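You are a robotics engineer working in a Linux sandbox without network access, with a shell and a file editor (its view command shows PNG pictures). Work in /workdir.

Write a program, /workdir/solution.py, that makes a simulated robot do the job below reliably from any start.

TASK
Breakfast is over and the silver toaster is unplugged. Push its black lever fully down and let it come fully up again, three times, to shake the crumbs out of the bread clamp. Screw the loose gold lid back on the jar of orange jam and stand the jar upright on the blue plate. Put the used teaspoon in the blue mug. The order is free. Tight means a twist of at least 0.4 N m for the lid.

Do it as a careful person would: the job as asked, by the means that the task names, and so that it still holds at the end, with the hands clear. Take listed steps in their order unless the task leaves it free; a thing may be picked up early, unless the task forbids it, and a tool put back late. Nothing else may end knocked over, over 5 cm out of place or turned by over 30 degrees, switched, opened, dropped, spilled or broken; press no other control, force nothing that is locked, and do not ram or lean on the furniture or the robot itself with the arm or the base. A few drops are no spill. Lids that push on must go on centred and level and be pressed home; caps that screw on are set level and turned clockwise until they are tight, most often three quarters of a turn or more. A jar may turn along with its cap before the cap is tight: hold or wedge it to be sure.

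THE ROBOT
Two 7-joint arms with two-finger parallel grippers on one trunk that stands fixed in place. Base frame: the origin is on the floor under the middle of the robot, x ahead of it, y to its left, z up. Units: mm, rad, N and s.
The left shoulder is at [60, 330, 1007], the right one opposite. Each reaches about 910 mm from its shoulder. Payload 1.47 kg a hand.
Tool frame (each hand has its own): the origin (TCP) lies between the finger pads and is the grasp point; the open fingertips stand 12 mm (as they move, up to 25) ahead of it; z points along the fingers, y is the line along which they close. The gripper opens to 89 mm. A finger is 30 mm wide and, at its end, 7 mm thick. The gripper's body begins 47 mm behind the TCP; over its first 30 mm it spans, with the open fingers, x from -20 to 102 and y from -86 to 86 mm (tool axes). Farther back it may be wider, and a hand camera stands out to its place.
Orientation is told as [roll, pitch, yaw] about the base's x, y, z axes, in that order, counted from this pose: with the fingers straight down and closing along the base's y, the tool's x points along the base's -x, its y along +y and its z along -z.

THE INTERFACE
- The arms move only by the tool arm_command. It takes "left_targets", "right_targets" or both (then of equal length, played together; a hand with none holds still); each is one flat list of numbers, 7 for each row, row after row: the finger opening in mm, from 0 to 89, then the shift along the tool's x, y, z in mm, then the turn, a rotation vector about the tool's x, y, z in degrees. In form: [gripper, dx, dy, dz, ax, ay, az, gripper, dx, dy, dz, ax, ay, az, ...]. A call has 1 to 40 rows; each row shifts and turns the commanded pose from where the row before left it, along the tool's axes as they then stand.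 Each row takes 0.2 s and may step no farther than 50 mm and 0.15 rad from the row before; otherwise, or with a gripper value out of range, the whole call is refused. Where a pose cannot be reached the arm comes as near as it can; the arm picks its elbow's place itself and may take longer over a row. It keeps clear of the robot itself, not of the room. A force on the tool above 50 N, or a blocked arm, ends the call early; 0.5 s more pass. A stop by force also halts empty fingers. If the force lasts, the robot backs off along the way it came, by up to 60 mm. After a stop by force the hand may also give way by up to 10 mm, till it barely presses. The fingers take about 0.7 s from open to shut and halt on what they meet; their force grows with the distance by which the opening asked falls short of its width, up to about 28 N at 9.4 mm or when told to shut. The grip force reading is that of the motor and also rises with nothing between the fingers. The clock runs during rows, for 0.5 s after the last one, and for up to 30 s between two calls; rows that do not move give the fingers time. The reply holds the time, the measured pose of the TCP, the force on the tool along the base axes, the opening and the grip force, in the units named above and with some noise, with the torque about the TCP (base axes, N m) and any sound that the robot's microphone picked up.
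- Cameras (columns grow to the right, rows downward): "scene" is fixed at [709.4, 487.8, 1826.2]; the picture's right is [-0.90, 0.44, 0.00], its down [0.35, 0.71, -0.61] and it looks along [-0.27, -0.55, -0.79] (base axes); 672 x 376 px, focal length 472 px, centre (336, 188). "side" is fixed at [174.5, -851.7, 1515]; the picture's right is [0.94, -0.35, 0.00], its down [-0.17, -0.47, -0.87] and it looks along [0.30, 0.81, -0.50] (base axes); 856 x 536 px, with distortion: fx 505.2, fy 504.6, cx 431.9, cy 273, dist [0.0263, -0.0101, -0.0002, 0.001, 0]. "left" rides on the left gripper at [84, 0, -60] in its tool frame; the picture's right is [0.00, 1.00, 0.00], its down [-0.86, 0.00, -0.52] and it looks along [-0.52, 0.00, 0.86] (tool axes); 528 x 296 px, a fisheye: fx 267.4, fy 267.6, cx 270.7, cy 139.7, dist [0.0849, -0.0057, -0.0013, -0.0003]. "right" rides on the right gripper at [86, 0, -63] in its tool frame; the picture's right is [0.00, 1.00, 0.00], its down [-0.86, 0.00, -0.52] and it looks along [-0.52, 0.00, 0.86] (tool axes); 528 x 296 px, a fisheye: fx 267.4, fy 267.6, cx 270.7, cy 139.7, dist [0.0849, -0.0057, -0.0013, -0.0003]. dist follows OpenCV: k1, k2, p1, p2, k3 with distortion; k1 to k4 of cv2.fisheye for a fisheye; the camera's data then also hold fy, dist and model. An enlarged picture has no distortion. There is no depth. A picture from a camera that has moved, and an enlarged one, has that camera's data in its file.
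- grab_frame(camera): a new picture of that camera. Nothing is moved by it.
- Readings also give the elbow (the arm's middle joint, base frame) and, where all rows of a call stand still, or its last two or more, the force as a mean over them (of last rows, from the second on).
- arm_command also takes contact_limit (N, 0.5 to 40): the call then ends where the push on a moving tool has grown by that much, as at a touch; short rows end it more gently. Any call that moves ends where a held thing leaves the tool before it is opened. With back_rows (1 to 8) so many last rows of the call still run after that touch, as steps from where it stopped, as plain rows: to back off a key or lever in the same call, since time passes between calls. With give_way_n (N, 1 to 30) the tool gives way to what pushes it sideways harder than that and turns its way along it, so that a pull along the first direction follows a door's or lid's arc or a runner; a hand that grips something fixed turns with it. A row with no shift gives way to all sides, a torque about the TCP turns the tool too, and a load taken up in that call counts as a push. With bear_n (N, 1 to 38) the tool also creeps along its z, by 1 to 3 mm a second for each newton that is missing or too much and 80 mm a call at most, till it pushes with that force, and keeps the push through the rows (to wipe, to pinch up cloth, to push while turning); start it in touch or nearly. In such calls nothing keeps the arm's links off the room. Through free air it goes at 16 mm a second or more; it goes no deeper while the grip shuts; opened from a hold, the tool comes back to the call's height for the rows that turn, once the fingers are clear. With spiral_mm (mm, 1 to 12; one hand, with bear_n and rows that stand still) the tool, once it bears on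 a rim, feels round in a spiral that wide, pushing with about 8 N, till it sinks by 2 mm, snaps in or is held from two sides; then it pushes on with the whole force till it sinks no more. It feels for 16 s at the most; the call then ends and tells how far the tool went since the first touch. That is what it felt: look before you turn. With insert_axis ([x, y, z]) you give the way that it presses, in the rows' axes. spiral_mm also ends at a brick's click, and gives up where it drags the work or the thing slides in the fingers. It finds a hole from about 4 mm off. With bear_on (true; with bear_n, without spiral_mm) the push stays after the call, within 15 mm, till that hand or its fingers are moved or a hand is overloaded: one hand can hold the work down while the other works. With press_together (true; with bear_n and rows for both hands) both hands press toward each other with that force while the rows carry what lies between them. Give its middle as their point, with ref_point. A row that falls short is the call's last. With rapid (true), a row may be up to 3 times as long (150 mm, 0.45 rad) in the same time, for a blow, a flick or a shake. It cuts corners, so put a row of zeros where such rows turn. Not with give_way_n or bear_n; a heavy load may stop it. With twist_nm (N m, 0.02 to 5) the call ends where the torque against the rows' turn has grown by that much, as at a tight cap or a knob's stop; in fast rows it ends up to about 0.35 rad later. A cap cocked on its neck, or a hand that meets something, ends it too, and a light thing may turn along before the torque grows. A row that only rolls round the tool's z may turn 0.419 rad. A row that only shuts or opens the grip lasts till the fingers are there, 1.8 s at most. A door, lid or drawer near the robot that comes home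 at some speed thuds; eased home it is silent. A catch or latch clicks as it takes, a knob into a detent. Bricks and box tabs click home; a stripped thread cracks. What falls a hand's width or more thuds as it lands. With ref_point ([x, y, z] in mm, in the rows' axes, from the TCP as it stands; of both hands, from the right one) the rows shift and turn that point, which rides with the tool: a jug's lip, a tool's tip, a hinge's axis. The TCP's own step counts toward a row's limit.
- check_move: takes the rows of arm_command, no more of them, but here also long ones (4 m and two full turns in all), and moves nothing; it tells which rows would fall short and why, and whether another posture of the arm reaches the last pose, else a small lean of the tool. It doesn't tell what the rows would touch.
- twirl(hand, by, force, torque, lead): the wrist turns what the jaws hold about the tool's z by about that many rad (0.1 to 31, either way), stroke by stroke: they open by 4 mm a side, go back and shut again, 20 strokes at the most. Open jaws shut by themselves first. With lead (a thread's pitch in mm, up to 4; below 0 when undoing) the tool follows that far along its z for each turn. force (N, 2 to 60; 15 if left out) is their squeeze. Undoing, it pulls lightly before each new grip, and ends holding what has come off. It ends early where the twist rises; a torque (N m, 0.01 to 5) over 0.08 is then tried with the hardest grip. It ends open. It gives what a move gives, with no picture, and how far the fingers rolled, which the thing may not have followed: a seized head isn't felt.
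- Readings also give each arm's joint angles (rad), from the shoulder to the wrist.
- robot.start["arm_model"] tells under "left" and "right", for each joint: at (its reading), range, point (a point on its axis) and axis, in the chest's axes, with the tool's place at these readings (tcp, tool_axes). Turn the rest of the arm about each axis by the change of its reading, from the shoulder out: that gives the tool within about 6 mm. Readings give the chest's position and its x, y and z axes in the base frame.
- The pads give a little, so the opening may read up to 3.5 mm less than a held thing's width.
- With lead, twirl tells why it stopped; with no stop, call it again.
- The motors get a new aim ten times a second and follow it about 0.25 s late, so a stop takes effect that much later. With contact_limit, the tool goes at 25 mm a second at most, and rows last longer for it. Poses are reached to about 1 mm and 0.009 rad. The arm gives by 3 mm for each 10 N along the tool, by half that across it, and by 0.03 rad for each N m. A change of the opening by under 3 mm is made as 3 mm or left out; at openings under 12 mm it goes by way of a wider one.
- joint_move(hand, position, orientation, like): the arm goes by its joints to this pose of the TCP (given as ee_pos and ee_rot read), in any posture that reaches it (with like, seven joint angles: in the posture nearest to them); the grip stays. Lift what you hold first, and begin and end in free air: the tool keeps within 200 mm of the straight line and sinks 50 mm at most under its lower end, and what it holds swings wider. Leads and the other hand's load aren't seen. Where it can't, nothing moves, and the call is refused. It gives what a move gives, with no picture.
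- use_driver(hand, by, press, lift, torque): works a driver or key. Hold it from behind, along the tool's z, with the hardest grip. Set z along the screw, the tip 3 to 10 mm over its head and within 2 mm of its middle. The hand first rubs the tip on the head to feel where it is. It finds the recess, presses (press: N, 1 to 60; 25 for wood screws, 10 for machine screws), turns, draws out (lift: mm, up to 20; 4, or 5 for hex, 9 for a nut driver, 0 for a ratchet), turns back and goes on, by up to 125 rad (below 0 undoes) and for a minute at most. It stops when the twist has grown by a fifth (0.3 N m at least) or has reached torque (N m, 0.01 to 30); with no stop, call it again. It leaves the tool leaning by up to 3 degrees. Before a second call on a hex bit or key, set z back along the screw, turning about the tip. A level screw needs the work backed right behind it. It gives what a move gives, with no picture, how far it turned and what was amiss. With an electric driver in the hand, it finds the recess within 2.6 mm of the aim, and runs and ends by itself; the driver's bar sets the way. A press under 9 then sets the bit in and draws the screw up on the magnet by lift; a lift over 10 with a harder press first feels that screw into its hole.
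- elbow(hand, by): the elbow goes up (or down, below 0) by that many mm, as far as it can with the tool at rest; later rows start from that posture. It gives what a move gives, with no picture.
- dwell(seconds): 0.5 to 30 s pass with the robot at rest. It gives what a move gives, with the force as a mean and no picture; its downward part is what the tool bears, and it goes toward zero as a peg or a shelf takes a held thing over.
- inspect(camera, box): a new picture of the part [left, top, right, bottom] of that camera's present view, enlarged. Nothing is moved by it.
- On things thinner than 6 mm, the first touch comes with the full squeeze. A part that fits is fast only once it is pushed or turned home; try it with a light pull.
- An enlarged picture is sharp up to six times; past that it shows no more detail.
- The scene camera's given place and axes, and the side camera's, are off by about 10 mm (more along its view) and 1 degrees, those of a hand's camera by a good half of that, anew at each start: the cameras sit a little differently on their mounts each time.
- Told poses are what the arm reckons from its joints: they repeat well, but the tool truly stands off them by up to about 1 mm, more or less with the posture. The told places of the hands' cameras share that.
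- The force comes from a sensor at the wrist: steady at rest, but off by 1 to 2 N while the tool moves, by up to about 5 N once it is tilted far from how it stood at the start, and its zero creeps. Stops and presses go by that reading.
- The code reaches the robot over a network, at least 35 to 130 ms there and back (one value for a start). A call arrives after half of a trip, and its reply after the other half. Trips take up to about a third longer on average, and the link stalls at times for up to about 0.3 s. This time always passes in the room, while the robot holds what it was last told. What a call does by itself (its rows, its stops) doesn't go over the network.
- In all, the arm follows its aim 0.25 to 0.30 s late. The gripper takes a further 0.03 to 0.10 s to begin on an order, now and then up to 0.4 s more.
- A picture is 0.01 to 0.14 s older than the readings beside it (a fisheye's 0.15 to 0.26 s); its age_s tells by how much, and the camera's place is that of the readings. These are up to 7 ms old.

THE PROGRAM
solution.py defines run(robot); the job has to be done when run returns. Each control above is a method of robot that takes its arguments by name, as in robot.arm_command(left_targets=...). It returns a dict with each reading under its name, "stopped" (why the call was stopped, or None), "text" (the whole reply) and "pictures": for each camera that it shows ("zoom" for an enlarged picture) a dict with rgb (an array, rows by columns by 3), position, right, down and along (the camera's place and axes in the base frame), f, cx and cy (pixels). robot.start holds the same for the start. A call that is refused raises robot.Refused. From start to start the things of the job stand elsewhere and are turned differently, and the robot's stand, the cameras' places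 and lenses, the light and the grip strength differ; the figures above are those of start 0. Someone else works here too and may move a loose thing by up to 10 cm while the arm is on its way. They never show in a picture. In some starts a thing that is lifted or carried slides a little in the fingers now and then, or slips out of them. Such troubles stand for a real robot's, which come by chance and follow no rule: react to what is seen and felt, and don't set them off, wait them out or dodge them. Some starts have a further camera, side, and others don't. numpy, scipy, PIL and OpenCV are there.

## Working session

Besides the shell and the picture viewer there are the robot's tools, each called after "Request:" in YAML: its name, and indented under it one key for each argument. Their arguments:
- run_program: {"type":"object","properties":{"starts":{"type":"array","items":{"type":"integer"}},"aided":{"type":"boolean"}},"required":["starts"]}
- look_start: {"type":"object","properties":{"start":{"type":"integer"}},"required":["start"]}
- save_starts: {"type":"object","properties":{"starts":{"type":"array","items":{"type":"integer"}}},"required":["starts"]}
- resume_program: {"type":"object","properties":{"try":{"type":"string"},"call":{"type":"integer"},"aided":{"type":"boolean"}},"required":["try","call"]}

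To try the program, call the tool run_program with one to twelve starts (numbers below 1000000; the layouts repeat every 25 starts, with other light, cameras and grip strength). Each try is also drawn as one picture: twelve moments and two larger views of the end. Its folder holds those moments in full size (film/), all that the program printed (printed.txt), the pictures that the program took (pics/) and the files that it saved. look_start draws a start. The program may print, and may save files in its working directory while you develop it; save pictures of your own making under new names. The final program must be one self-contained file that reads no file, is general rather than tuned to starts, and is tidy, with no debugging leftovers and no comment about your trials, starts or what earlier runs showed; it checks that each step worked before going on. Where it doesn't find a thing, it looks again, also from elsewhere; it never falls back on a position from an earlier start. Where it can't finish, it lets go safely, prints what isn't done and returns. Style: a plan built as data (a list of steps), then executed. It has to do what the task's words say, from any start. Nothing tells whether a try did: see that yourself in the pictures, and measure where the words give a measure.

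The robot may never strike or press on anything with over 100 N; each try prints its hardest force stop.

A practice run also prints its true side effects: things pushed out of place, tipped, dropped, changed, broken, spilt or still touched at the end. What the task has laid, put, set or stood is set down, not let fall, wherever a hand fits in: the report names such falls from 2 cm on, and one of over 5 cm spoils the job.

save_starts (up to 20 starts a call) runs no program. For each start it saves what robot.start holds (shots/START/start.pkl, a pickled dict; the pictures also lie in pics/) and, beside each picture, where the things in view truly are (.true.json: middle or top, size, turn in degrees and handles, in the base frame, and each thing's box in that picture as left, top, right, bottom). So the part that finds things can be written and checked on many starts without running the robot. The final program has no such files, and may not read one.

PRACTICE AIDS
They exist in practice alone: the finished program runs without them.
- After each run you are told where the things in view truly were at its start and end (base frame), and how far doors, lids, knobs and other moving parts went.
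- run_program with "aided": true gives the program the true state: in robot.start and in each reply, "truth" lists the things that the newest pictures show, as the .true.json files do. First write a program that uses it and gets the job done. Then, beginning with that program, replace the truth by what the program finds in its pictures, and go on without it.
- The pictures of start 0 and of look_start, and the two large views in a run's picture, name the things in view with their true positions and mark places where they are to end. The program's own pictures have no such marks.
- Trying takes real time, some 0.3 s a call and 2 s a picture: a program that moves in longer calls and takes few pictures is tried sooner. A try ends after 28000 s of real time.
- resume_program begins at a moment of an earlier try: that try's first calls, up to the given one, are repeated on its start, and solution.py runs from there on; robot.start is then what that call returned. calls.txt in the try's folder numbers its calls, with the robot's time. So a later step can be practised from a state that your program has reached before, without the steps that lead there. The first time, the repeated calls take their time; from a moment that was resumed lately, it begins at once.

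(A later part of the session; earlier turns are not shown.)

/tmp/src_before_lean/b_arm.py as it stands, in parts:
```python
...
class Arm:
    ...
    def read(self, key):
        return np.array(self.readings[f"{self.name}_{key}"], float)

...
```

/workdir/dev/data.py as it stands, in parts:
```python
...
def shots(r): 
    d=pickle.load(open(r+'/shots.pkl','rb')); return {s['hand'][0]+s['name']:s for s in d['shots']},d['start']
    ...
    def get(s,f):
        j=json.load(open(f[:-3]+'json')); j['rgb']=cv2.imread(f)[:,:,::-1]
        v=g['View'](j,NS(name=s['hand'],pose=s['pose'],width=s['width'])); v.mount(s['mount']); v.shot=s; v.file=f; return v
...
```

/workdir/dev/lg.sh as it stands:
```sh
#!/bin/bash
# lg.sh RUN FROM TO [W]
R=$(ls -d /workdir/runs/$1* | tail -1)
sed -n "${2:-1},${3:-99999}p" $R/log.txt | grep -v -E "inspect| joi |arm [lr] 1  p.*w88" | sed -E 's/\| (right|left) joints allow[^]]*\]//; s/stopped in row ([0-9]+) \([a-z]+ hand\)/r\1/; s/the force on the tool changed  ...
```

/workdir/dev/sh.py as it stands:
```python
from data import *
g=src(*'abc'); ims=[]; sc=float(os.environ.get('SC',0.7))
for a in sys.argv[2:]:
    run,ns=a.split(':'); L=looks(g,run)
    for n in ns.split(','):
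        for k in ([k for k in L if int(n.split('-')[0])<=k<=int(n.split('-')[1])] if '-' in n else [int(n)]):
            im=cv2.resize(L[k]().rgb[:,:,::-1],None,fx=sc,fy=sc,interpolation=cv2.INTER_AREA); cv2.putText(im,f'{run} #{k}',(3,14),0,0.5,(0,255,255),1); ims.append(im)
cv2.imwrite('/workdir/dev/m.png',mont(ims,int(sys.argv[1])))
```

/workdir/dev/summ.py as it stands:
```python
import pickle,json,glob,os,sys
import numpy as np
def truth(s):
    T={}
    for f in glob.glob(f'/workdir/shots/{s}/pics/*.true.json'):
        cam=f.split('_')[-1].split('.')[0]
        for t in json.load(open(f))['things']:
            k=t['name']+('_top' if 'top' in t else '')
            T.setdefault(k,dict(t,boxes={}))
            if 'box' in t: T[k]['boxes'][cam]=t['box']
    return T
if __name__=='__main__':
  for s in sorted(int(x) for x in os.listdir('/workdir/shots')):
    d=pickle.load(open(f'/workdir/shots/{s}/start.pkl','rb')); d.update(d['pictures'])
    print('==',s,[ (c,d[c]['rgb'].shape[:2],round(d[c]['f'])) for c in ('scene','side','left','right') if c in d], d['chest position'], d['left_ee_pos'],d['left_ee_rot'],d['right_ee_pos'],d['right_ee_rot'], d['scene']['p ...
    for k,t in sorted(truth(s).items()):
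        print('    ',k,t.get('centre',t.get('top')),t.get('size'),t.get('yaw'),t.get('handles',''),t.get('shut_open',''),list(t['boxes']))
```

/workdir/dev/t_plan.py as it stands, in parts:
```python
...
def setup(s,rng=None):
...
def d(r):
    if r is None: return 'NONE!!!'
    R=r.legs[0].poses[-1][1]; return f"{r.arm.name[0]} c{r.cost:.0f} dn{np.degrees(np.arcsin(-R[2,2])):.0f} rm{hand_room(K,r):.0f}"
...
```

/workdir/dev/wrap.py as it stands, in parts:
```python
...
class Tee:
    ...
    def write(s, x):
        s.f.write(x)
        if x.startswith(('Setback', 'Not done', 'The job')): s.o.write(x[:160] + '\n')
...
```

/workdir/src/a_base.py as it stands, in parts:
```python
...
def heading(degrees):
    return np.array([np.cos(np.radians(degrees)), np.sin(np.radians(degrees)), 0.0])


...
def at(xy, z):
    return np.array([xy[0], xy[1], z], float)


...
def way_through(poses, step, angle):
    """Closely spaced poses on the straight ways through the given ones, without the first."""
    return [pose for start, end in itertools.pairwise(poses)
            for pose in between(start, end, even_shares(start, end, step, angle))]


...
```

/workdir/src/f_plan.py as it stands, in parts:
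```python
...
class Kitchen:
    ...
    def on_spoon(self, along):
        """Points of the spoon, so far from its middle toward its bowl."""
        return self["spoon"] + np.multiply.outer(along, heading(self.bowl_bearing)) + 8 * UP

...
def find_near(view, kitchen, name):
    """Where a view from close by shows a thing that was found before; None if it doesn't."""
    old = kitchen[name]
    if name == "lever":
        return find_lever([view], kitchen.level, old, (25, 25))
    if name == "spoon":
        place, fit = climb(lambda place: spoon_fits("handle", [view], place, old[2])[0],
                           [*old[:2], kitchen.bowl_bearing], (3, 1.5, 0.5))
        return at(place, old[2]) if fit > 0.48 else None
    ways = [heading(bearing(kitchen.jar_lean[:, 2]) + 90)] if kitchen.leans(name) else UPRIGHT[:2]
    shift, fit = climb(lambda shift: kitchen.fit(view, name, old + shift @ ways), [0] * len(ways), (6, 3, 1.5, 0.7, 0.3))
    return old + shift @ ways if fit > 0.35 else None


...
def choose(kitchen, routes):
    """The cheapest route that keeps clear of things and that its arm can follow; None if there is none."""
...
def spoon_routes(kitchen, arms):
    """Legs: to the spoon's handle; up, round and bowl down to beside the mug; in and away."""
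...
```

Request:
run_program:
  starts: [125,127,139,115,122]
  aided: true

```text
start 125: the program ran to its end; ended at 634 s after 337 calls; force stops 0; side effects: none; picture: runs/042_start125/film.png
truly, at the start (base frame, mm): toaster lever middle [881.0, 70.0, 1041.0], slid to -0.0 (shut 0.0, open 76.0); apricot jam jar middle [552.0, -107.0, 966.0], turned 132.0 degrees; side plate top [470.0, 205.0, 921.0], turned -168.0 degrees; teaspoon middle [430.0, -412.0, 922.0], turned -80.0 degrees; mug blue top [713.0, -156.0, 922.0], turned 72.0 degrees; side plate middle [470.0, 205.0, 925.0], turned -168.0 degrees; lid middle [500.0, 20.0, 922.0], turned -90.0 degrees
truly, at the end (base frame, mm): toaster lever middle [881.0, 70.0, 1041.0], slid to -0.0 (shut 0.0, open 76.0); apricot jam jar middle [552.0, -107.0, 966.0], turned 132.0 degrees; side plate top [470.0, 205.0, 921.0], turned -168.0 degrees; teaspoon middle [717.0, -145.0, 982.0], turned -138.0 degrees; mug blue top [713.0, -156.0, 922.0], turned 72.0 degrees; third tripod leg middle [405.0, 585.0, 958.0], turned to 2.7 degrees (shut 0.0, open 52.0); second tripod leg middle [408.0, 572.0, 928.0], turned to 2.2 degrees (shut 0.0, open 52.0); first tripod leg middle [404.0, 615.0, 930.0], turned to 7.7 degrees (shut 0.0, open 52.0)
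truly, parts that move: toaster lever slides from 0 (shut) to 76 (open) mm: -0 at the start, -0 to -0 on the way, -0 at the end; third tripod leg turns from 0 (shut) to 52 (open) degrees: 2.7 at the start, 2.7 to 2.7 on the way, 2.7 at the end; second tripod leg turns from 0 (shut) to 52 (open) degrees: 2.2 at the start, 2.2 to 2.2 on the way, 2.2 at the end; first tripod leg turns from 0 (shut) to 52 (open) degrees: 7.7 at the start, 7.7 to 7.7 on the way, 7.7 at the end; kettle lid turns from 0 (shut) to 82 (open) degrees: -0 at the start, -0 to -0 on the way, -0 at the end; kettle switch turns from 0 (shut) to 14 (open) degrees: 0 at the start, 0 to 0 on the way, 0 at the end; toaster browning dial turns from 0 (shut) to 250 (open) degrees: 100 at the start, 100 to 100 on the way, 100 at the end; toaster cancel button slides from 0 (shut) to 2 (open) mm: -0 at the start, -0 to -0 on the way, -0 at the end
Setback-no: spoon [430.0, -412.0, 922.0] -80.0 found
Setback: the fingers missed the spoon
Setback-no: spoon [468.0, -367.0, 922.0] -74.0 found
Setback: the right arm was stopped: FORCED DROP at [ 706.2 -172.6 1128.7]
Setback-no: spoon [689.0, -292.0, 922.0] 99.0 found
Setback: the right arm was stopped: FORCED DROP at [ 594.4 -243.3 1084.3]
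Setback-no: spoon [636.0, -280.0, 922.0] 48.0 found
Setback: the right arm was stopped: FORCED DROP at [ 619.9 -302.  1063.3]
Setback-no: spoon [621.0, -295.0, 922.0] 41.0 found
Setback-no: spoon [717.0, -145.0, 982.0] -138.0 NOT FOUND
The job is done.

start 127: the program ran to its end; ended at 607 s after 331 calls; force stops 0; side effects: none; picture: runs/042_start127/film.png
truly, at the start (base frame, mm): toaster lever middle [831.0, 20.0, 1041.0], slid to -0.0 (shut 0.0, open 76.0); apricot jam jar middle [617.0, -96.0, 966.0], turned 20.0 degrees; side plate top [415.0, 163.0, 921.0], turned -13.0 degrees; teaspoon middle [462.0, -287.0, 922.0], turned 91.0 degrees; mug blue top [466.0, -477.0, 922.0], turned -139.0 degrees; side plate middle [415.0, 163.0, 925.0], turned -13.0 degrees; lid middle [450.0, -30.0, 922.0], turned -90.0 degrees; mug middle [452.0, -489.0, 962.0], turned -139.0 degrees; slice of bread middle [683.0, 214.0, 928.0]
truly, at the end (base frame, mm): toaster lever middle [831.0, 20.0, 1041.0], slid to -0.0 (shut 0.0, open 76.0); apricot jam jar middle [617.0, -96.0, 966.0], turned 20.0 degrees; side plate top [415.0, 163.0, 921.0], turned -13.0 degrees; teaspoon middle [477.0, -498.0, 986.0], turned 115.0 degrees; mug blue top [466.0, -477.0, 922.0], turned -139.0 degrees; third tripod leg middle [355.0, 535.0, 958.0], turned to 2.7 degrees (shut 0.0, open 52.0); mug middle [452.0, -489.0, 962.0], turned -139.0 degrees; second tripod leg middle [358.0, 522.0, 928.0], turned to 2.2 degrees (shut 0.0, open 52.0); first tripod leg middle [354.0, 565.0, 930.0], turned to 7.7 degrees (shut 0.0, open 52.0); phone tripod middle [541.0, 560.0, 948.0], turned 97.0 degrees
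truly, parts that move: toaster lever slides from 0 (shut) to 76 (open) mm: -0 at the start, -0 to -0 on the way, -0 at the end; third tripod leg turns from 0 (shut) to 52 (open) degrees: 2.7 at the start, 2.7 to 2.7 on the way, 2.7 at the end; second tripod leg turns from 0 (shut) to 52 (open) degrees: 2.2 at the start, 2.2 to 2.2 on the way, 2.2 at the end; first tripod leg turns from 0 (shut) to 52 (open) degrees: 7.7 at the start, 7.7 to 7.7 on the way, 7.7 at the end; toaster browning dial turns from 0 (shut) to 250 (open) degrees: 100 at the start, 100 to 100 on the way, 100 at the end; kettle switch turns from 0 (shut) to 14 (open) degrees: 0 at the start, 0 to 0 on the way, 0 at the end; kettle lid turns from 0 (shut) to 82 (open) degrees: -0 at the start, -0 to -0 on the way, -0 at the end; toaster cancel button slides from 0 (shut) to 2 (open) mm: -0 at the start, -0 to -0 on the way, -0 at the end
Setback-no: spoon [462.0, -287.0, 922.0] 91.0 found
Setback: the right arm was stopped: FORCED DROP at [ 463.3 -308.5 1084. ]
Setback-no: spoon [467.0, -323.0, 922.0] 95.0 found
Setback: the right arm was stopped: FORCED DROP at [ 410.2 -253.4  951.9]
Setback-no: spoon [412.0, -253.0, 922.0] 87.0 found
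Setback: the right arm was stopped: FORCED DROP at [ 440.3 -364.4 1083.4]
Setback-no: spoon [402.0, -411.0, 923.0] 159.0 found
Setback-no: spoon [399.0, -240.0, 923.0] 160.0 found
Setback-no: spoon [477.0, -498.0, 986.0] 115.0 NOT FOUND
The job is done.

start 139: the program ran to its end; ended at 906 s after 500 calls; force stops 0; side effects: teaspoon on the floor; picture: runs/042_start139/film.png
truly, at the start (base frame, mm): toaster lever middle [831.0, 70.0, 1041.0], slid to -0.0 (shut 0.0, open 76.0); apricot jam jar middle [699.0, -231.0, 966.0], turned -87.0 degrees; side plate top [439.0, 380.0, 921.0], turned 79.0 degrees; teaspoon middle [508.0, -203.0, 922.0], turned -2.0 degrees; mug blue top [490.0, -461.0, 922.0], turned -62.0 degrees; third tripod leg middle [355.0, 585.0, 958.0], turned to 2.7 degrees (shut 0.0, open 52.0); second tripod leg middle [358.0, 572.0, 928.0], turned to 2.2 degrees (shut 0.0, open 52.0); first tripod leg middle [354.0, 615.0, 930.0], turned to 7.7 degrees (shut 0.0, open 52.0); phone tripod middle [541.0, 610.0, 948.0], turned 97.0 degrees; tripod extension middle [590.0, 615.0, 951.0], slid to 0.0 (shut 0.0, open 150.0); side plate middle [439.0, 380.0, 925.0], turned 79.0 degrees; phone clamp jaw middle [714.0, 630.0, 991.0], slid to -0.0 (shut 0.0, open 28.0); tripod thumb screw middle [678.0, 654.0, 956.0], turned to 0.0 degrees (shut 0.0, open 120.0); tripod head middle [703.0, 628.0, 947.0], turned to 85.0 degrees (shut 0.0, open 85.0); mobile phone middle [680.0, 430.0, 919.0], turned -84.0 degrees; mug middle [498.0, -477.0, 962.0], turned -62.0 degrees
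truly, at the end (base frame, mm): toaster lever middle [831.0, 70.0, 1041.0], slid to -0.0 (shut 0.0, open 76.0); apricot jam jar middle [699.0, -231.0, 966.0], turned -87.0 degrees; side plate top [439.0, 380.0, 921.0], turned 79.0 degrees; teaspoon middle [322.0, 103.0, 8.0], turned -81.0 degrees; mug blue top [490.0, -461.0, 922.0], turned -62.0 degrees; third tripod leg middle [355.0, 585.0, 958.0], turned to 2.7 degrees (shut 0.0, open 52.0); mug middle [498.0, -477.0, 962.0], turned -62.0 degrees; second tripod leg middle [358.0, 572.0, 928.0], turned to 2.2 degrees (shut 0.0, open 52.0); side plate middle [439.0, 380.0, 925.0], turned 79.0 degrees; first tripod leg middle [354.0, 615.0, 930.0], turned to 7.7 degrees (shut 0.0, open 52.0); phone tripod middle [541.0, 610.0, 948.0], turned 97.0 degrees
truly, parts that move: toaster lever slides from 0 (shut) to 76 (open) mm: -0 at the start, -0 to -0 on the way, -0 at the end; third tripod leg turns from 0 (shut) to 52 (open) degrees: 2.7 at the start, 2.7 to 2.7 on the way, 2.7 at the end; second tripod leg turns from 0 (shut) to 52 (open) degrees: 2.2 at the start, 2.2 to 2.2 on the way, 2.2 at the end; first tripod leg turns from 0 (shut) to 52 (open) degrees: 7.7 at the start, 7.7 to 7.7 on the way, 7.7 at the end; tripod extension slides from 0 (shut) to 150 (open) mm: 0 at the start, 0 to 0 on the way, 0 at the end; phone clamp jaw slides from 0 (shut) to 28 (open) mm: -0 at the start, -0 to -0 on the way, -0 at the end; tripod thumb screw turns from 0 (shut) to 120 (open) degrees: 0 at the start, 0 to 0 on the way, 0 at the end; tripod head turns from 0 (shut) to 85 (open) degrees: 85 at the start, 85 to 85 on the way, 85 at the end
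Setback-no: spoon [508.0, -203.0, 922.0] -2.0 found
Setback: the right arm was stopped: FORCED DROP at [ 487.4 -253.8 1085.6]
Setback-no: spoon [464.0, -231.0, 922.0] -14.0 found
Setback: the right arm was stopped: FORCED DROP at [ 438.1 -225.  1056.9]
Setback-no: spoon [435.0, -231.0, 922.0] -9.0 found
Setback: the right arm was stopped: FORCED DROP at [ 407.5 -227.9 1079.3]
Setback-no: spoon [373.0, -187.0, 922.0] 39.0 found
Setback: the right arm was stopped: stopped in row 7 (right hand): the held thing left the tool; the commanded pose is now the measured one
Setback-no: spoon [322.0, 103.0, 8.0] -81.0 NOT FOUND
Setback: the spoon was not found
Setback-no: spoon [322.0, 103.0, 8.0] -81.0 NOT FOUND
Setback: the spoon was not found
Setback-no: spoon [322.0, 103.0, 8.0] -81.0 NOT FOUND
Setback: the spoon was not found
Setback-no: spoon [322.0, 103.0, 8.0] -81.0 NOT FOUND
Setback: the spoon was not found
Setback-no: spoon [322.0, 103.0, 8.0] -81.0 NOT FOUND
Setback: the spoon was not found
Setback-no: spoon [322.0, 103.0, 8.0] -81.0 NOT FOUND
Setback: the spoon was not found
Setback-no: spoon [322.0, 103.0, 8.0] -81.0 NOT FOUND
Setback: the spoon was not found
Setback-no: spoon [322.0, 103.0, 8.0] -81.0 NOT FOUND
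Not done: lay the teaspoon where a hand can take it; put the teaspoon in the blue mug

start 115: the program ran to its end; ended at 1091 s after 593 calls; force stops 0; side effects: none; picture: runs/042_start115/film.png
truly, at the start (base frame, mm): toaster lever middle [881.0, 70.0, 1041.0], slid to -0.0 (shut 0.0, open 76.0); apricot jam jar middle [637.0, 29.0, 966.0], turned -40.0 degrees; side plate top [472.0, 245.0, 921.0], turned 177.0 degrees; teaspoon middle [457.0, -202.0, 922.0], turned -174.0 degrees; mug blue top [675.0, -337.0, 922.0], turned 71.0 degrees; lid middle [500.0, 20.0, 922.0], turned -90.0 degrees; side plate middle [472.0, 245.0, 925.0], turned 177.0 degrees
truly, at the end (base frame, mm): toaster lever middle [881.0, 70.0, 1041.0], slid to -0.0 (shut 0.0, open 76.0); apricot jam jar middle [637.0, 29.0, 966.0], turned -40.0 degrees; side plate top [472.0, 245.0, 921.0], turned 177.0 degrees; teaspoon middle [728.0, -313.0, 984.0], turned -134.0 degrees; mug blue top [714.0, -328.0, 922.0], turned 78.0 degrees; third tripod leg middle [405.0, 585.0, 958.0], turned to 2.7 degrees (shut 0.0, open 52.0); second tripod leg middle [408.0, 572.0, 928.0], turned to 2.2 degrees (shut 0.0, open 52.0); first tripod leg middle [404.0, 615.0, 930.0], turned to 7.7 degrees (shut 0.0, open 52.0); side plate middle [472.0, 245.0, 925.0], turned 177.0 degrees
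truly, parts that move: toaster lever slides from 0 (shut) to 76 (open) mm: -0 at the start, -0 to -0 on the way, -0 at the end; third tripod leg turns from 0 (shut) to 52 (open) degrees: 2.7 at the start, 2.7 to 2.7 on the way, 2.7 at the end; second tripod leg turns from 0 (shut) to 52 (open) degrees: 2.2 at the start, 2.2 to 2.2 on the way, 2.2 at the end; first tripod leg turns from 0 (shut) to 52 (open) degrees: 7.7 at the start, 7.7 to 7.7 on the way, 7.7 at the end; kettle lid turns from 0 (shut) to 82 (open) degrees: -0 at the start, -0 to -0 on the way, -0 at the end; kettle switch turns from 0 (shut) to 14 (open) degrees: 0 at the start, 0 to 0 on the way, 0 at the end; toaster browning dial turns from 0 (shut) to 250 (open) degrees: 100 at the start, 100 to 100 on the way, 100 at the end; toaster cancel button slides from 0 (shut) to 2 (open) mm: -0 at the start, -0 to -0 on the way, -0 at the end
Setback-no: spoon [457.0, -202.0, 922.0] -174.0 found
Setback: the fingers missed the spoon
Setback-no: spoon [456.0, -202.0, 922.0] -173.0 found
Setback: the right arm was stopped: FORCED DROP at [ 593.1 -380.3 1118.9]
Setback-no: spoon [644.0, -273.0, 922.0] -135.0 found
Setback: the spoon is not seen where it was
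Setback-no: spoon [644.0, -273.0, 922.0] -135.0 found
Setback: the fingers missed the spoon
Setback-no: spoon [640.0, -274.0, 922.0] -133.0 found
Setback-no: spoon [547.0, -176.0, 922.0] -119.0 found
Setback: the right arm was stopped: FORCED DROP at [ 568.2 -180.  1084.5]
Setback-no: spoon [579.0, -119.0, 922.0] -125.0 found
Setback: the right arm was stopped: FORCED DROP at [ 589.7 -396.1 1120.4]
Setback-no: spoon [632.0, -304.0, 923.0] -108.0 found
Setback-no: spoon [550.0, -201.0, 923.0] -88.0 found
Setback: the spoon is not seen where it was
Setback-no: spoon [504.0, -286.0, 923.0] -87.0 found
Setback-no: spoon [728.0, -313.0, 984.0] -134.0 NOT FOUND
The job is done.

start 122: the program ran to its end; ended at 637 s after 343 calls; force stops 0; side effects: none; picture: runs/042_start122/film.png
truly, at the start (base frame, mm): toaster lever middle [881.0, 70.0, 1041.0], slid to -0.0 (shut 0.0, open 76.0); apricot jam jar middle [694.0, 75.0, 966.0], turned -13.0 degrees; side plate top [483.0, 218.0, 921.0], turned 72.0 degrees; teaspoon middle [514.0, -154.0, 922.0], turned 85.0 degrees; mug blue top [765.0, -291.0, 922.0], turned -178.0 degrees; side plate middle [483.0, 218.0, 925.0], turned 72.0 degrees; lid middle [500.0, 20.0, 922.0], turned -90.0 degrees
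truly, at the end (base frame, mm): toaster lever middle [881.0, 70.0, 1041.0], slid to -0.0 (shut 0.0, open 76.0); apricot jam jar middle [694.0, 75.0, 966.0], turned -13.0 degrees; side plate top [483.0, 218.0, 921.0], turned 72.0 degrees; teaspoon middle [713.0, -277.0, 980.0], turned 94.0 degrees; mug blue top [765.0, -291.0, 922.0], turned -177.0 degrees; third tripod leg middle [405.0, 585.0, 958.0], turned to 2.7 degrees (shut 0.0, open 52.0); second tripod leg middle [408.0, 572.0, 928.0], turned to 2.2 degrees (shut 0.0, open 52.0); first tripod leg middle [404.0, 615.0, 930.0], turned to 7.7 degrees (shut 0.0, open 52.0)
truly, parts that move: toaster lever slides from 0 (shut) to 76 (open) mm: -0 at the start, -0 to -0 on the way, -0 at the end; third tripod leg turns from 0 (shut) to 52 (open) degrees: 2.7 at the start, 2.7 to 2.7 on the way, 2.7 at the end; second tripod leg turns from 0 (shut) to 52 (open) degrees: 2.2 at the start, 2.2 to 2.2 on the way, 2.2 at the end; first tripod leg turns from 0 (shut) to 52 (open) degrees: 7.7 at the start, 7.7 to 7.7 on the way, 7.7 at the end; kettle lid turns from 0 (shut) to 82 (open) degrees: -0 at the start, -0 to -0 on the way, -0 at the end; kettle switch turns from 0 (shut) to 14 (open) degrees: 0 at the start, 0 to 0 on the way, 0 at the end; toaster browning dial turns from 0 (shut) to 250 (open) degrees: 100 at the start, 100 to 100 on the way, 100 at the end; toaster cancel button slides from 0 (shut) to 2 (open) mm: -0 at the start, -0 to -0 on the way, -0 at the end
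Setback-no: spoon [514.0, -154.0, 922.0] 85.0 found
Setback: the right arm was stopped: FORCED DROP at [ 732.6 -264.1 1129.1]
Setback-no: spoon [713.0, -277.0, 980.0] 94.0 NOT FOUND
Setback: the spoon was not found
Setback-no: spoon [713.0, -277.0, 980.0] 94.0 NOT FOUND
Setback: the spoon was not found
Setback-no: spoon [713.0, -277.0, 980.0] 94.0 NOT FOUND
Setback: the spoon was not found
Setback-no: spoon [713.0, -277.0, 980.0] 94.0 NOT FOUND
Setback: the spoon was not found
Setback-no: spoon [713.0, -277.0, 980.0] 94.0 NOT FOUND
Setback: the spoon was not found
Setback-no: spoon [713.0, -277.0, 980.0] 94.0 NOT FOUND
Setback: the spoon was not found
Setback-no: spoon [713.0, -277.0, 980.0] 94.0 NOT FOUND
Setback: the spoon was not found
Setback-no: spoon [713.0, -277.0, 980.0] 94.0 NOT FOUND
Not done: lay the teaspoon where a hand can take it; put the teaspoon in the blue mug
```

```bash
cd /workdir; n=$(grep -n "fingers missed" runs/042_start115/log.txt | cut -d: -f1); for k in $n; do dev/lg.sh 042_start115 $((k-16)) $((k+8)) 140; echo ...; done; grep "==     mug" runs/042_start115/log.txt | cut -c1-40 | uniq -c | awk '{print $4,$5}' | tr '\n' ' '
```

```text
#43 99s arm r 1  p[300.1,-430.2,1279.9] F[0.0,0.1,0.3] T[-0.02,0.0,0.0] w33.7  
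#45 103s arm r 6  p[511.9,-197.7,1050.9] F[-0.2,0.4,0.5] T[-0.05,-0.05,0.02] w33.7  
#46 104s arm r 1  p[512.0,-198.0,1050.9] F[-0.1,0.3,0.6] T[-0.04,-0.03,0.02] w33.7  
== near spoon [463.5,-203.0,914.3] err [6.5,-1.0]
#48 107s arm r 14 {'contact_limit': 4} p[503.6,-198.8,997.7] F[-0.1,0.2,0.3] T[-0.04,-0.02,0.01] w33.7  
#49 108s arm r 1  p[503.7,-198.8,997.7] F[-0.2,0.2,0.3] T[-0.04,-0.03,0.01] w33.7  
== near spoon [464.5,-203.0,914.3] err [7.5,-1.0]
#51 112s arm r 14 {'contact_limit': 4} p[490.6,-199.6,945.0] F[-0.2,0.2,0.3] T[-0.04,-0.04,0.01] w33.7  
#52 112s arm r 1  p[491.5,-199.8,947.6] F[-0.2,0.1,0.3] T[-0.02,-0.03,0.0] w33.7  
#53 113s arm r 1  p[490.7,-199.9,947.5] F[-0.2,0.0,0.5] T[0.01,-0.05,0.01] w21.6  
#54 115s arm r 7 {'contact_limit': 3} p[490.6,-199.9,943.5] F[-0.4,0.1,0.7] T[-0.03,-0.03,0.01] w21.6 STOP r5: touch
#55 116s arm r 1  p[490.6,-199.8,944.4] F[-0.1,0.0,0.4] T[0.0,-0.03,0.0] w21.6  
#56 117s arm r 1  p[491.8,-199.6,946.0] F[-1.2,-0.2,4.3] T[0.0,-0.08,0.01] w0.0  
Setback: the fingers missed the spoon
#58 119s arm r 1  p[491.9,-199.5,946.0] F[-0.7,-0.2,4.2] T[0.02,-0.06,0.0] w0.0  
#59 120s arm r 1  p[491.7,-200.8,946.7] F[-0.3,0.0,0.3] T[0.0,-0.05,0.01] w0.0  
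#60 120s arm r 1  p[492.4,-200.2,945.9] F[0.8,0.2,3.1] T[-0.01,-0.07,0.01] w0.0  
#61 121s arm r 2  p[504.3,-199.3,996.8] F[0.1,0.2,0.1] T[-0.04,0.01,0.01] w0.0  
#62 122s arm r 2  p[512.7,-197.7,1050.2] F[0.1,0.0,0.2] T[-0.01,0.01,0.0] w0.0  
#63 124s arm r 6  p[483.0,-206.8,1188.7] F[-0.2,0.2,0.3] T[-0.04,-0.02,0.01] w0.0  
...
#203 383s arm r 1  p[299.8,-429.9,1279.8] F[-0.5,-0.1,0.5] T[0.01,-0.07,0.01] w34.4  
#205 389s arm r 6  p[620.6,-216.1,1050.5] F[-0.5,0.0,0.6] T[0.03,-0.06,0.03] w34.4  
#206 390s arm r 1  p[620.6,-215.9,1050.8] F[-0.5,0.1,0.5] T[0.01,-0.08,0.02] w34.4  
== near spoon [645.1,-274.6,914.3] err [1.1,-1.6]
#208 395s arm r 22 {'contact_limit': 4} p[687.8,-214.9,996.9] F[-0.6,0.0,0.6] T[0.02,-0.07,0.03] w34.4  
#209 396s arm r 1  p[687.8,-215.1,997.1] F[-0.5,0.0,0.5] T[0.02,-0.06,0.03] w34.4  
== near spoon None
#211 399s arm r 14 {'contact_limit': 4} p[685.4,-228.7,944.7] F[-0.4,0.1,0.7] T[0.0,-0.05,0.02] w34.4  
#212 400s arm r 1  p[685.5,-228.8,947.7] F[-0.5,0.4,0.4] T[-0.05,-0.06,0.02] w34.4  
#213 401s arm r 1  p[685.5,-228.8,947.7] F[-0.4,0.3,0.6] T[-0.03,-0.05,0.02] w22.3  
#214 403s arm r 7 {'contact_limit': 3} p[685.3,-228.7,943.3] F[-0.8,-0.1,1.6] T[0.05,-0.06,0.03] w22.3 STOP r6: touch
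#215 404s arm r 1  p[685.4,-228.8,944.4] F[-0.4,0.0,0.9] T[0.03,-0.05,0.02] w22.3  
#216 405s arm r 1  p[685.5,-228.5,944.6] F[-0.5,0.0,2.4] T[0.04,-0.08,0.03] w0.0  
Setback: the fingers missed the spoon
#218 407s arm r 1  p[685.5,-228.5,944.3] F[-0.4,0.0,3.0] T[0.03,-0.06,0.02] w0.0  
#219 408s arm r 1  p[685.4,-229.7,947.1] F[-0.5,0.1,0.5] T[0.0,-0.07,0.02] w0.0 STOP r1: the held thing left the tool
#220 408s arm r 1  p[685.8,-229.6,945.5] F[-0.6,0.3,2.0] T[0.01,-0.06,0.02] w0.0  
#221 410s arm r 2  p[688.2,-216.2,997.4] F[-0.2,0.0,0.2] T[0.0,-0.01,0.01] w0.0  
#222 411s arm r 4  p[620.7,-215.7,1050.6] F[-0.4,0.2,0.6] T[-0.01,-0.06,0.02] w0.0  
#223 413s arm r 6  p[531.9,-233.4,1190.0] F[-0.4,0.2,0.7] T[0.0,-0.05,0.01] w0.0  
...
[674.1, -338.0, [674.3, -337.8, [673.9, -338.0, [674.5, -337.7, [673.7, -338.2, [674.0, -337.4, [674.0, -337.9, [674.0, -337.7, [674.4, -337.6, [712.8, -329.0, [712.7, -329.4, [712.6, -329.7, 
```

```bash
cd /workdir; k=$(grep -n "held thing left" runs/042_start139/log.txt | head -1| cut -d: -f1); dev/lg.sh 042_start139 $((k-19)) $((k+1)) 140
```

```text
Setback-no: spoon [464.0,-231.0,922.0] -14.0 found
== STEP put the teaspoon in the blue mug
#99 194s arm r 1  p[300.3,-430.2,1280.0] F[-0.5,0.1,0.1] T[-0.02,-0.08,-0.01] w34.5  
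#101 201s arm r 5  p[409.9,-218.7,1050.7] F[-0.3,0.3,0.1] T[-0.04,-0.04,-0.02] w34.5  
#102 202s arm r 1  p[410.0,-218.7,1051.2] F[-0.1,0.3,-0.1] T[-0.05,-0.02,-0.02] w34.5  
== near spoon [466.1,-230.9,914.9] err [2.1,0.1]
#104 205s arm r 14 {'contact_limit': 4} p[426.9,-222.6,997.9] F[-0.4,0.2,0.3] T[-0.04,-0.04,-0.01] w34.5  
#105 206s arm r 1  p[426.8,-222.6,997.8] F[-0.3,0.3,0.2] T[-0.05,-0.03,-0.02] w34.5  
== near spoon [465.1,-230.9,914.9] err [1.1,0.1]
#107 210s arm r 14 {'contact_limit': 4} p[439.2,-225.5,944.5] F[-0.5,0.4,0.3] T[-0.06,-0.07,-0.02] w34.5  
#108 211s arm r 1  p[439.2,-225.6,948.2] F[-0.1,0.2,0.2] T[-0.04,0.0,-0.02] w34.5  
#109 212s arm r 1  p[439.2,-225.6,948.2] F[-0.2,0.3,0.2] T[-0.04,-0.02,-0.02] w22.4  
#110 213s arm r 7 {'contact_limit': 3} p[439.0,-225.1,943.0] F[-0.3,0.0,0.6] T[-0.06,-0.01,-0.02] w22.4 STOP r6: touch
#111 214s arm r 1  p[438.9,-225.1,943.9] F[0.0,0.2,-0.1] T[-0.03,-0.01,-0.02] w22.4  
#112 215s arm r 1  p[438.9,-225.2,943.8] F[0.0,0.2,0.0] T[-0.03,0.01,-0.02] w8.1  
#113 216s arm r 2  p[438.4,-225.4,964.9] F[-0.5,0.2,-0.5] T[-0.02,-0.05,-0.02] w8.1  
#114 218s arm r 7  p[438.1,-225.0,1056.9] F[-0.2,0.1,-0.2] T[-0.02,-0.04,-0.01] w0.0 STOP r5: the held thing left the tool
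#115 219s arm r 3  p[438.1,-225.0,1056.9] F[-0.3,0.0,0.1] T[0.0,-0.04,-0.01] w0.0  
```

```bash
cd /workdir; k=$(grep -n "Setback-no: spoon \[632" runs/042_start115/log.txt | head -1| cut -d: -f1); dev/lg.sh 042_start115 $((k-7)) $((k+32)) 140; echo; k=$(grep -n "held thing left" runs/042_start139/log.txt | grep -v "^.*#114" | tail -1| cut -d: -f1); dev/lg.sh 042_start139 $((k-21)) $((k)) 140
```

```text
== SURVEY level 914.3 bowl 252 handle 72 lean None true [-2.85,-0.19,-0.92]
==     plate [472.2,244.4,914.3] err [0.2,-0.6]
==     mug [674.4,-337.6,914.3] err [-0.6,-0.6]
==     lever [762.0,69.0,1076.3] err [0.0,-1.0]
==     spoon [632.2,-304.7,914.3] err [0.2,-0.7]
==     jar [635.6,27.7,914.3] err [-1.4,-1.3]
==     lid [500.1,19.4,914.3] err [0.1,-0.6]
Setback-no: spoon [632.0,-304.0,923.0] -108.0 found
== STEP lay the teaspoon where a hand can take it
#429 794s arm r 1  p[300.0,-430.0,1280.2] F[-0.6,-0.1,0.7] T[0.02,-0.08,0.0] w33.7  
#431 798s arm r 7  p[618.8,-184.3,1021.6] F[-0.5,-0.3,0.7] T[0.12,-0.04,0.05] w33.7  
#432 799s arm r 1  p[619.1,-184.0,1022.0] F[-0.6,-0.2,0.8] T[0.12,-0.05,0.06] w33.7  
== near spoon [632.2,-305.2,914.3] err [0.2,-1.2]
#434 803s arm r 14 {'contact_limit': 4} p[640.4,-217.5,983.3] F[-0.4,-0.1,1.1] T[0.14,-0.02,0.04] w33.7  
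#435 804s arm r 1  p[640.3,-217.4,983.6] F[-0.5,0.0,1.1] T[0.12,-0.02,0.05] w33.7  
== near spoon [631.7,-305.2,914.3] err [-0.3,-1.2]
#437 807s arm r 14 {'contact_limit': 4} p[641.6,-256.4,944.7] F[-0.6,0.0,1.0] T[0.13,-0.05,0.08] w33.7  
#438 808s arm r 1  p[641.6,-256.3,948.1] F[-0.6,-0.1,0.9] T[0.11,-0.04,0.06] w33.7  
#439 809s arm r 1  p[641.6,-256.3,948.1] F[-0.7,0.1,0.9] T[0.1,-0.05,0.07] w21.6  
#440 811s arm r 7 {'contact_limit': 3} p[641.6,-256.3,943.6] F[-0.8,-0.3,1.8] T[0.16,-0.03,0.07] w21.6 STOP r6: touch
#441 812s arm r 1  p[641.6,-256.1,944.6] F[-0.4,-0.2,1.0] T[0.15,-0.03,0.05] w21.6  
#442 813s arm r 1  p[641.6,-256.1,944.4] F[-0.6,-0.2,1.0] T[0.11,-0.03,0.06] w8.8  
#443 814s arm r 2  p[641.5,-256.1,954.7] F[-0.7,-0.1,0.5] T[0.11,-0.06,0.08] w8.8  
#444 818s arm r 19  p[549.7,-152.2,954.1] F[-0.5,-0.3,0.6] T[0.14,-0.04,0.05] w8.8  
#445 820s arm r 8 {'contact_limit': 3} p[549.3,-152.2,943.5] F[-0.7,0.1,1.7] T[0.05,-0.07,0.09] w8.8 STOP r8: touch
#446 822s arm r 1  p[549.3,-152.2,943.5] F[-0.7,0.1,0.9] T[0.09,-0.07,0.08] w28.8  
== STEP OK
#448 823s arm r 2  p[547.5,-113.0,981.2] F[-0.3,0.2,0.3] T[0.06,-0.03,0.05] w28.8  
#449 826s arm r 8  p[482.8,-143.0,1188.7] F[-0.6,-0.3,0.6] T[0.11,-0.05,0.07] w28.8  

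==     lid [450.4,20.5,914.9] err [0.4,0.5]
Setback-no: spoon [373.0,-187.0,922.0] 39.0 found
== STEP put the teaspoon in the blue mug
#209 393s arm r 1  p[300.1,-429.8,1279.9] F[-0.5,-0.3,-0.1] T[0.05,-0.07,-0.01] w33.5  
#211 397s arm r 5  p[330.0,-222.8,1051.4] F[-0.1,-0.3,0.1] T[0.04,0.01,0.0] w33.5  
#212 398s arm r 1  p[330.1,-222.9,1051.7] F[-0.1,-0.2,0.0] T[0.02,0.0,0.0] w33.5  
== near spoon [374.1,-187.2,914.9] err [1.1,-0.2]
#214 401s arm r 14 {'contact_limit': 4} p[342.9,-212.1,997.4] F[-0.3,-0.1,-0.1] T[0.02,-0.03,-0.02] w33.5  
#215 402s arm r 1  p[342.9,-212.2,997.7] F[-0.1,0.0,-0.2] T[-0.01,-0.01,-0.02] w33.5  
== near spoon [373.6,-187.2,914.9] err [0.6,-0.2]
#217 406s arm r 14 {'contact_limit': 4} p[353.6,-203.1,944.4] F[-0.3,-0.3,0.0] T[0.04,-0.03,-0.01] w33.5  
#218 406s arm r 1  p[354.2,-203.2,948.4] F[-0.2,-0.2,-0.3] T[0.02,-0.03,-0.02] w33.5  
#219 407s arm r 1  p[354.2,-203.1,948.5] F[-0.2,-0.3,-0.2] T[0.04,-0.03,-0.01] w21.6  
#220 409s arm r 7 {'contact_limit': 3} p[353.9,-203.2,943.1] F[-0.2,0.0,-0.2] T[0.0,-0.04,-0.02] w21.6 STOP r6: touch
#221 410s arm r 1  p[353.8,-203.4,944.2] F[-0.5,-0.1,-0.2] T[0.02,-0.08,-0.03] w21.6  
#222 411s arm r 1  p[353.8,-203.4,944.1] F[-0.4,-0.2,-0.2] T[0.02,-0.04,-0.02] w8.1  
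#223 412s arm r 2  p[353.7,-203.7,965.3] F[-0.2,0.0,-0.4] T[-0.01,-0.02,-0.03] w8.1  
#224 414s arm r 7  p[351.4,-205.2,1078.7] F[-0.1,0.0,-0.7] T[0.0,-0.04,-0.02] w0.0 STOP r7: the held thing left the tool
Setback: the right arm was stopped: r7: the held thing left the tool
```

```bash
cd /workdir/dev; python - <<'EOF'
import pickle
S=pickle.load(open('../runs/042_start115/shots.pkl','rb')); last=None
for s in S:
    m=s['truth'].get('mug blue_top'); m=m and (m['top'],m['yaw'])
    if m!=last: print(s['n'],m)
    last=m
EOF
grep -E "^#(42[5-9]|43[01]|44[6-9]|45[0-9]) " ../runs/042_start115/log.txt | cut -c1-110; python sh.py 4 042_start115:433,436,455,458
```

```text
4 ([675.0, -337.0, 922.0], 71.0)
454 ([714.0, -328.0, 922.0], 78.0)
#425 774s joi l 0  p[579.5, -20.9, 1230.1] F[-0.4, 0.2, -0.1] T[-0.02, -0.04, 0.0] w88.7  
#426 775s arm l 1  p[580.0, -20.0, 1230.2] F[-0.3, 0.6, 0.2] T[-0.03, -0.02, -0.03] w88.7  | left joints allow
#427 inspect left
#428 778s joi l 0  p[300.1, 430.0, 1279.9] F[-0.3, 0.8, -0.2] T[-0.11, -0.04, 0.0] w88.7  
#429 794s arm r 1  p[300.0, -430.0, 1280.2] F[-0.6, -0.1, 0.7] T[0.02, -0.08, 0.0] w33.7  | right joints allow
#430 796s joi r 0  p[532.3, -206.3, 1189.3] F[-0.7, -0.3, 0.9] T[0.14, -0.07, 0.08] w33.7  
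#431 798s arm r 7  p[618.8, -184.3, 1021.6] F[-0.5, -0.3, 0.7] T[0.12, -0.04, 0.05] w33.7  | right joints allo
#446 822s arm r 1  p[549.3, -152.2, 943.5] F[-0.7, 0.1, 0.9] T[0.09, -0.07, 0.08] w28.8  | right joints allow 
#447 822s arm l 1  p[300.1, 430.0, 1279.9] F[-0.1, 1.4, -0.3] T[-0.18, -0.02, 0.0] w88.7  | left joints allow 
#448 823s arm r 2  p[547.5, -113.0, 981.2] F[-0.3, 0.2, 0.3] T[0.06, -0.03, 0.05] w28.8  | right joints allow 
#449 826s arm r 8  p[482.8, -143.0, 1188.7] F[-0.6, -0.3, 0.6] T[0.11, -0.05, 0.07] w28.8  | right joints allo
#450 828s joi r 0  p[299.5, -429.4, 1280.4] F[-0.7, 0.1, 0.8] T[-0.01, -0.09, 0.01] w28.8  
#451 829s arm r 1  p[299.9, -429.5, 1280.1] F[-0.6, 0.2, 0.8] T[-0.02, -0.08, 0.01] w88.4  | right joints allo
#452 834s joi r 0  p[419.9, -19.5, 1250.7] F[-0.6, 0.0, 1.0] T[0.01, -0.08, 0.01] w88.4  
#453 835s arm r 1  p[420.1, -19.8, 1250.4] F[-0.7, -0.1, 0.8] T[0.02, -0.1, 0.01] w88.4  | right joints allow 
#454 inspect right
#455 837s joi r 0  p[420.2, -290.8, 1249.8] F[-0.7, 0.1, 0.9] T[0.0, -0.11, 0.01] w88.4  
#456 838s arm r 1  p[420.1, -290.2, 1250.3] F[-0.5, 0.0, 0.8] T[0.0, -0.06, 0.02] w88.4  | right joints allow 
#457 inspect right
#458 844s joi r 0  p[540.3, -219.7, 1179.6] F[-1.0, -0.1, 1.1] T[0.02, -0.14, 0.01] w88.4  
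#459 845s arm r 1  p[540.3, -219.8, 1179.6] F[-0.9, 0.1, 1.0] T[0.0, -0.13, 0.01] w88.4  | right joints allow Traceback (most recent call last):
  File "/workdir/dev/sh.py", line 7, in <module>
    im=cv2.resize(L[k]().rgb[:,:,::-1],None,fx=sc,fy=sc,interpolation=cv2.INTER_AREA); cv2.putText(im,f'{run} #{k}',(3,14),0,0.5,(0,255,255),1); ims.append(im)
                  ~^^^
KeyError: 455
```

View /workdir/dev/m.png

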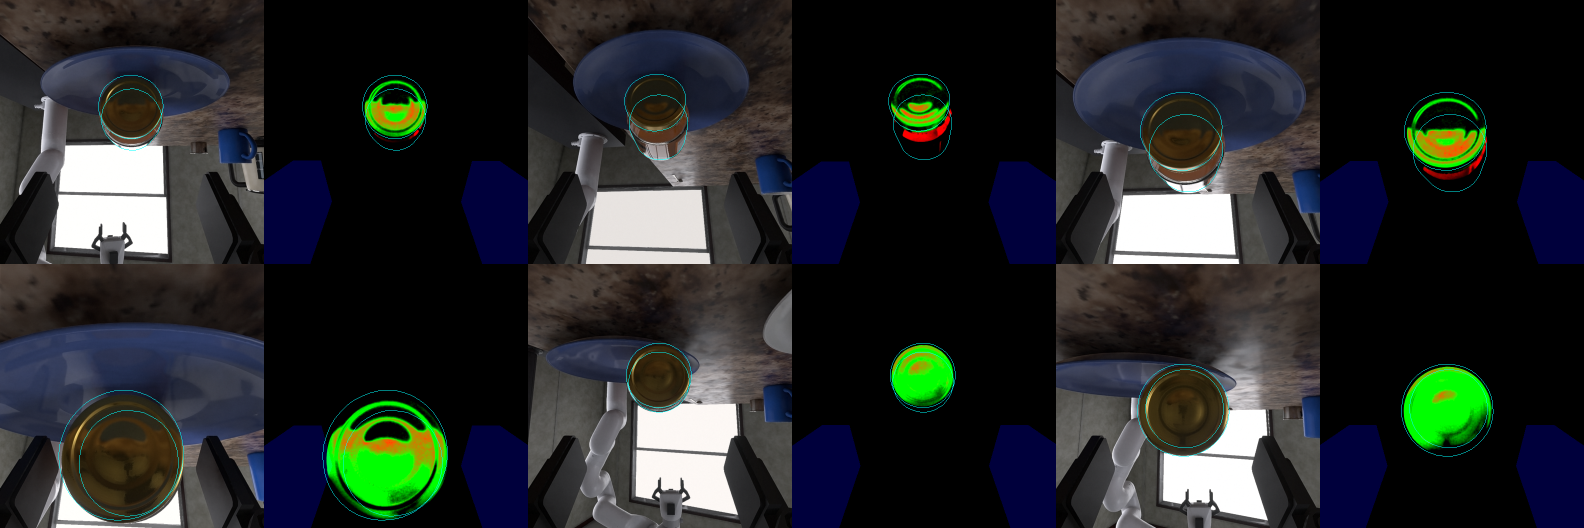

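```bash
cd /workdir/dev; SC=0.6 python sh.py 3 042_start115:433,436,454
```

```text
(no output)
```

View /workdir/dev/m.png

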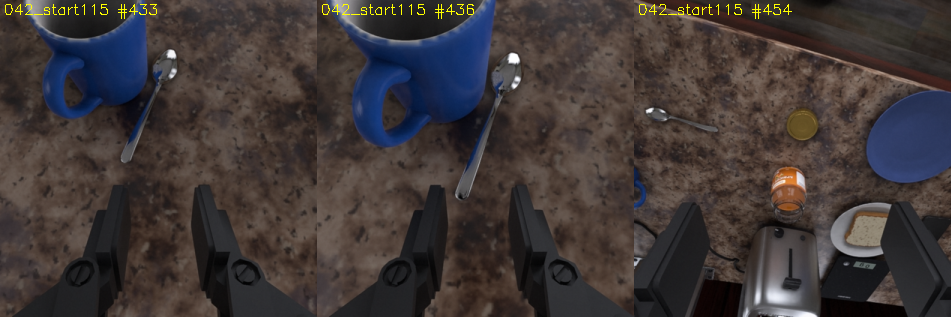

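```bash
cd /workdir/dev; cat > t_miss.py <<'EOF'
import glob,re,numpy as np,sys
rows=[];near=[];sv=[]
for f in sorted(glob.glob('../runs/0*/log.txt')):
    if int(f.split('/')[2][:3])<int(sys.argv[1]): continue
    L=open(f).read().split('\n'); lev=None;bowl=None;pos=None
    for i,l in enumerate(L):
        m=re.match(r'== SURVEY level (\S+) bowl (\S+)',l)
        if m: lev,bowl=float(m[1]),np.radians(float(m[2])); A=np.array([[np.cos(bowl),np.sin(bowl)],[-np.sin(bowl),np.cos(bowl)]])
        m=re.match(r'==     spoon (\[.*?\]) err (\[.*?\])',l)
        if m: pos=np.array(eval(m[1])); sv.append(A@eval(m[2]))
        m=re.match(r'== near spoon (\[.*?\]) err (\[.*?\])',l)
        if m: e=A@eval(m[2]); near.append(e)
        if re.search(r"contact_limit': 3.*w2[12]\.\d STOP",l) and i+2<len(L):
            w=re.search(r'F\[(.*?)\].* w(\S+)',L[i+2]); z=float(re.search(r'p\[.*?, .*?, (.*?)\]',l)[1])
            nxt=[re.match(r'==     spoon (\[.*?\])',x) for x in L[i:]]; nxt=[np.array(eval(x[1])) for x in nxt if x]
            if w: rows.append((f.split('/')[2],float(w[2]),float(w[1].split(',')[2]),round(z-lev,1),e.round(1),round(np.linalg.norm(nxt[0]-pos)) if nxt and float(w[2])<1 else None))
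print(len(rows),'pinches'); 
for r in rows:
    if r[1]<1 and r[5] is not None and r[5]<30: print('MISS unmoved',r)
print('missed moved',sum(r[1]<1 and (r[5] or 0)>=30 for r in rows))
near=np.array(near);sv=np.array(sv); near=near[np.abs(near).max(1)<20]
for n,a in (('near',near),('survey',sv)): print(n,len(a),'along',np.percentile(a[:,0],[0,5,50,95,100]).round(1),'across',np.percentile(a[:,1],[0,5,50,95,100]).round(1))
ok=[r for r in rows if r[1]>1]; print('w',np.percentile([r[1] for r in ok],[0,5,50,95,100]),'Fz',np.percentile([r[2] for r in ok],[0,5,50,95,100]),'z',np.percentile([r[3] for r in ok],[0,5,50,95,100]))
EOF
python t_miss.py 18
```

```text
76 pinches
MISS unmoved ('018_start43', 0.0, 0.2, 31.1, array([ 0.1, -1.1]), 3)
MISS unmoved ('018_start46', 0.0, 0.2, 31.6, array([3., 1.]), 2)
MISS unmoved ('018_start46', 0.0, 2.3, 30.7, array([ 0.7, -1.2]), 6)
MISS unmoved ('031_start25', 0.0, 2.7, 29.0, array([-9.6,  0.9]), 2)
MISS unmoved ('042_start115', 0.0, 4.3, 29.2, array([-7.4,  1.8]), 1)
MISS unmoved ('042_start115', 0.0, 2.4, 29.0, array([0.3, 1.9]), 3)
missed moved 6
near 159 along [-9.6 -7.1  0.4  4.3  5. ] across [-2.8 -1.6 -0.1  1.5  2.5]
survey 327 along [-3.7 -2.3 -0.4  1.4  2.8] across [-3.8 -1.6 -0.2  1.7  2.4]
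w [2.3 2.7 8.  8.4 8.8] Fz [-0.8  -0.5   0.1   3.02  8.4 ] z [25.7   27.315 28.5   29.385 30.6  ]
```

```bash
cd /workdir; python - <<'EOF'
def sub(path, old, new):
    s = open(path).read()
    assert s.count(old) == 1, (path, old, s.count(old))
    open(path, 'w').write(s.replace(old, new))
f = 'src/f_plan.py'
sub(f, '''        return at(place, old[2]) if fit > 0.48 else None
''', '''        shift, across = at(place, old[2]) - old, heading(kitchen.bowl_bearing + 90)
        return old + (shift @ across) * across if fit > 0.48 and np.linalg.norm(shift) < 15 else None
''')
EOF
cd dev; cat > t_edge.py <<'EOF'
from t_plan import *
tot=[]
for s in range(25):
    K,arms=setup(s); P=K.places; P['jar']=K['plate']+[0,0,6]; P['lid']=K['jar']+[0,0,95]
    r=choose(K,spoon_routes(K,arms))
    if r is None: print(s,'none'); continue
    gr=r.legs[0].poses[-1]; loc=gr[1].T@(K.on_spoon(15)-gr[0])
    W=np.array([p+R@loc for p,R in way_through([gr,*r.legs[1].poses,r.legs[2].poses[0]],10,0.1)]); d=W[:,0]-K.edge
    tot.append([np.mean(d<0),np.mean(d<30),np.mean(d<60)])
    print(s,'edge',K.edge,'spoon',int(K['spoon'][0]-K.edge),'mug',int(K['mug'][0]-K.edge),'min',int(d.min()),'at %.2f'%(d.argmin()/len(d)),np.round(tot[-1],2)) if d.min()<60 else 0
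print(np.mean(tot,0))
EOF
python t_edge.py; cd ..; grep -h -B1 "Setback: the .* held thing left" runs/0[12]*/log.txt runs/03[0-2]*/log.txt | grep "^#" | sed -E 's/F\[.*w/w/; s/STOP stopped in row ([0-9]+).*/r\1/' | cut -c1-80
```

```text
0 edge 380.0 spoon 50 mug 333 min 52 at 0.00 [0.   0.   0.22]
3 edge 380.0 spoon 302 mug 92 min 2 at 0.81 [0.   0.1  0.21]
5 edge 380.0 spoon 31 mug 353 min 37 at 0.00 [0.   0.   0.23]
6 edge 380.0 spoon 39 mug 181 min 37 at 0.00 [0.  0.  0.3]
7 edge 380.0 spoon 66 mug 199 min 57 at 0.00 [0.   0.   0.31]
13 edge 380.0 spoon 183 mug 93 min 2 at 0.80 [0.   0.13 0.25]
17 edge 380.0 spoon 132 mug 60 min 7 at 0.73 [0.   0.18 0.39]
18 edge 380.0 spoon 55 mug 331 min 40 at 0.00 [0.   0.   0.27]
20 edge 380.0 spoon 29 mug 57 min -24 at 0.84 [0.29 0.73 0.97]
[0.01 0.05 0.13]
#157 278s arm r 3  p[616.7, -98.4, 1036.6] w the measured one
#365 680s arm r 2  p[675.2, -126.0, 964.9] w the measured one
#286 519s arm r 7  p[601.9, -136.0, 964.4] w the measured one
#215 394s arm l 3  p[435.4, -103.0, 1036.6] w the measured one
#56 105s arm r 1  p[718.5, -158.7, 1031.4] w the measured one
#108 190s arm r 25  p[649.1, -84.2, 1033.9] w the measured one
#345 611s arm r 10  p[501.0, -128.0, 1084.5] w the measured one
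#214 413s arm r 7  p[525.6, -104.6, 1084.6] w the measured one
#229 406s arm r 7  p[537.1, -302.0, 1056.8] w the measured one
#159 308s arm l 24  p[479.9, 240.3, 1030.4] w the measured one
```

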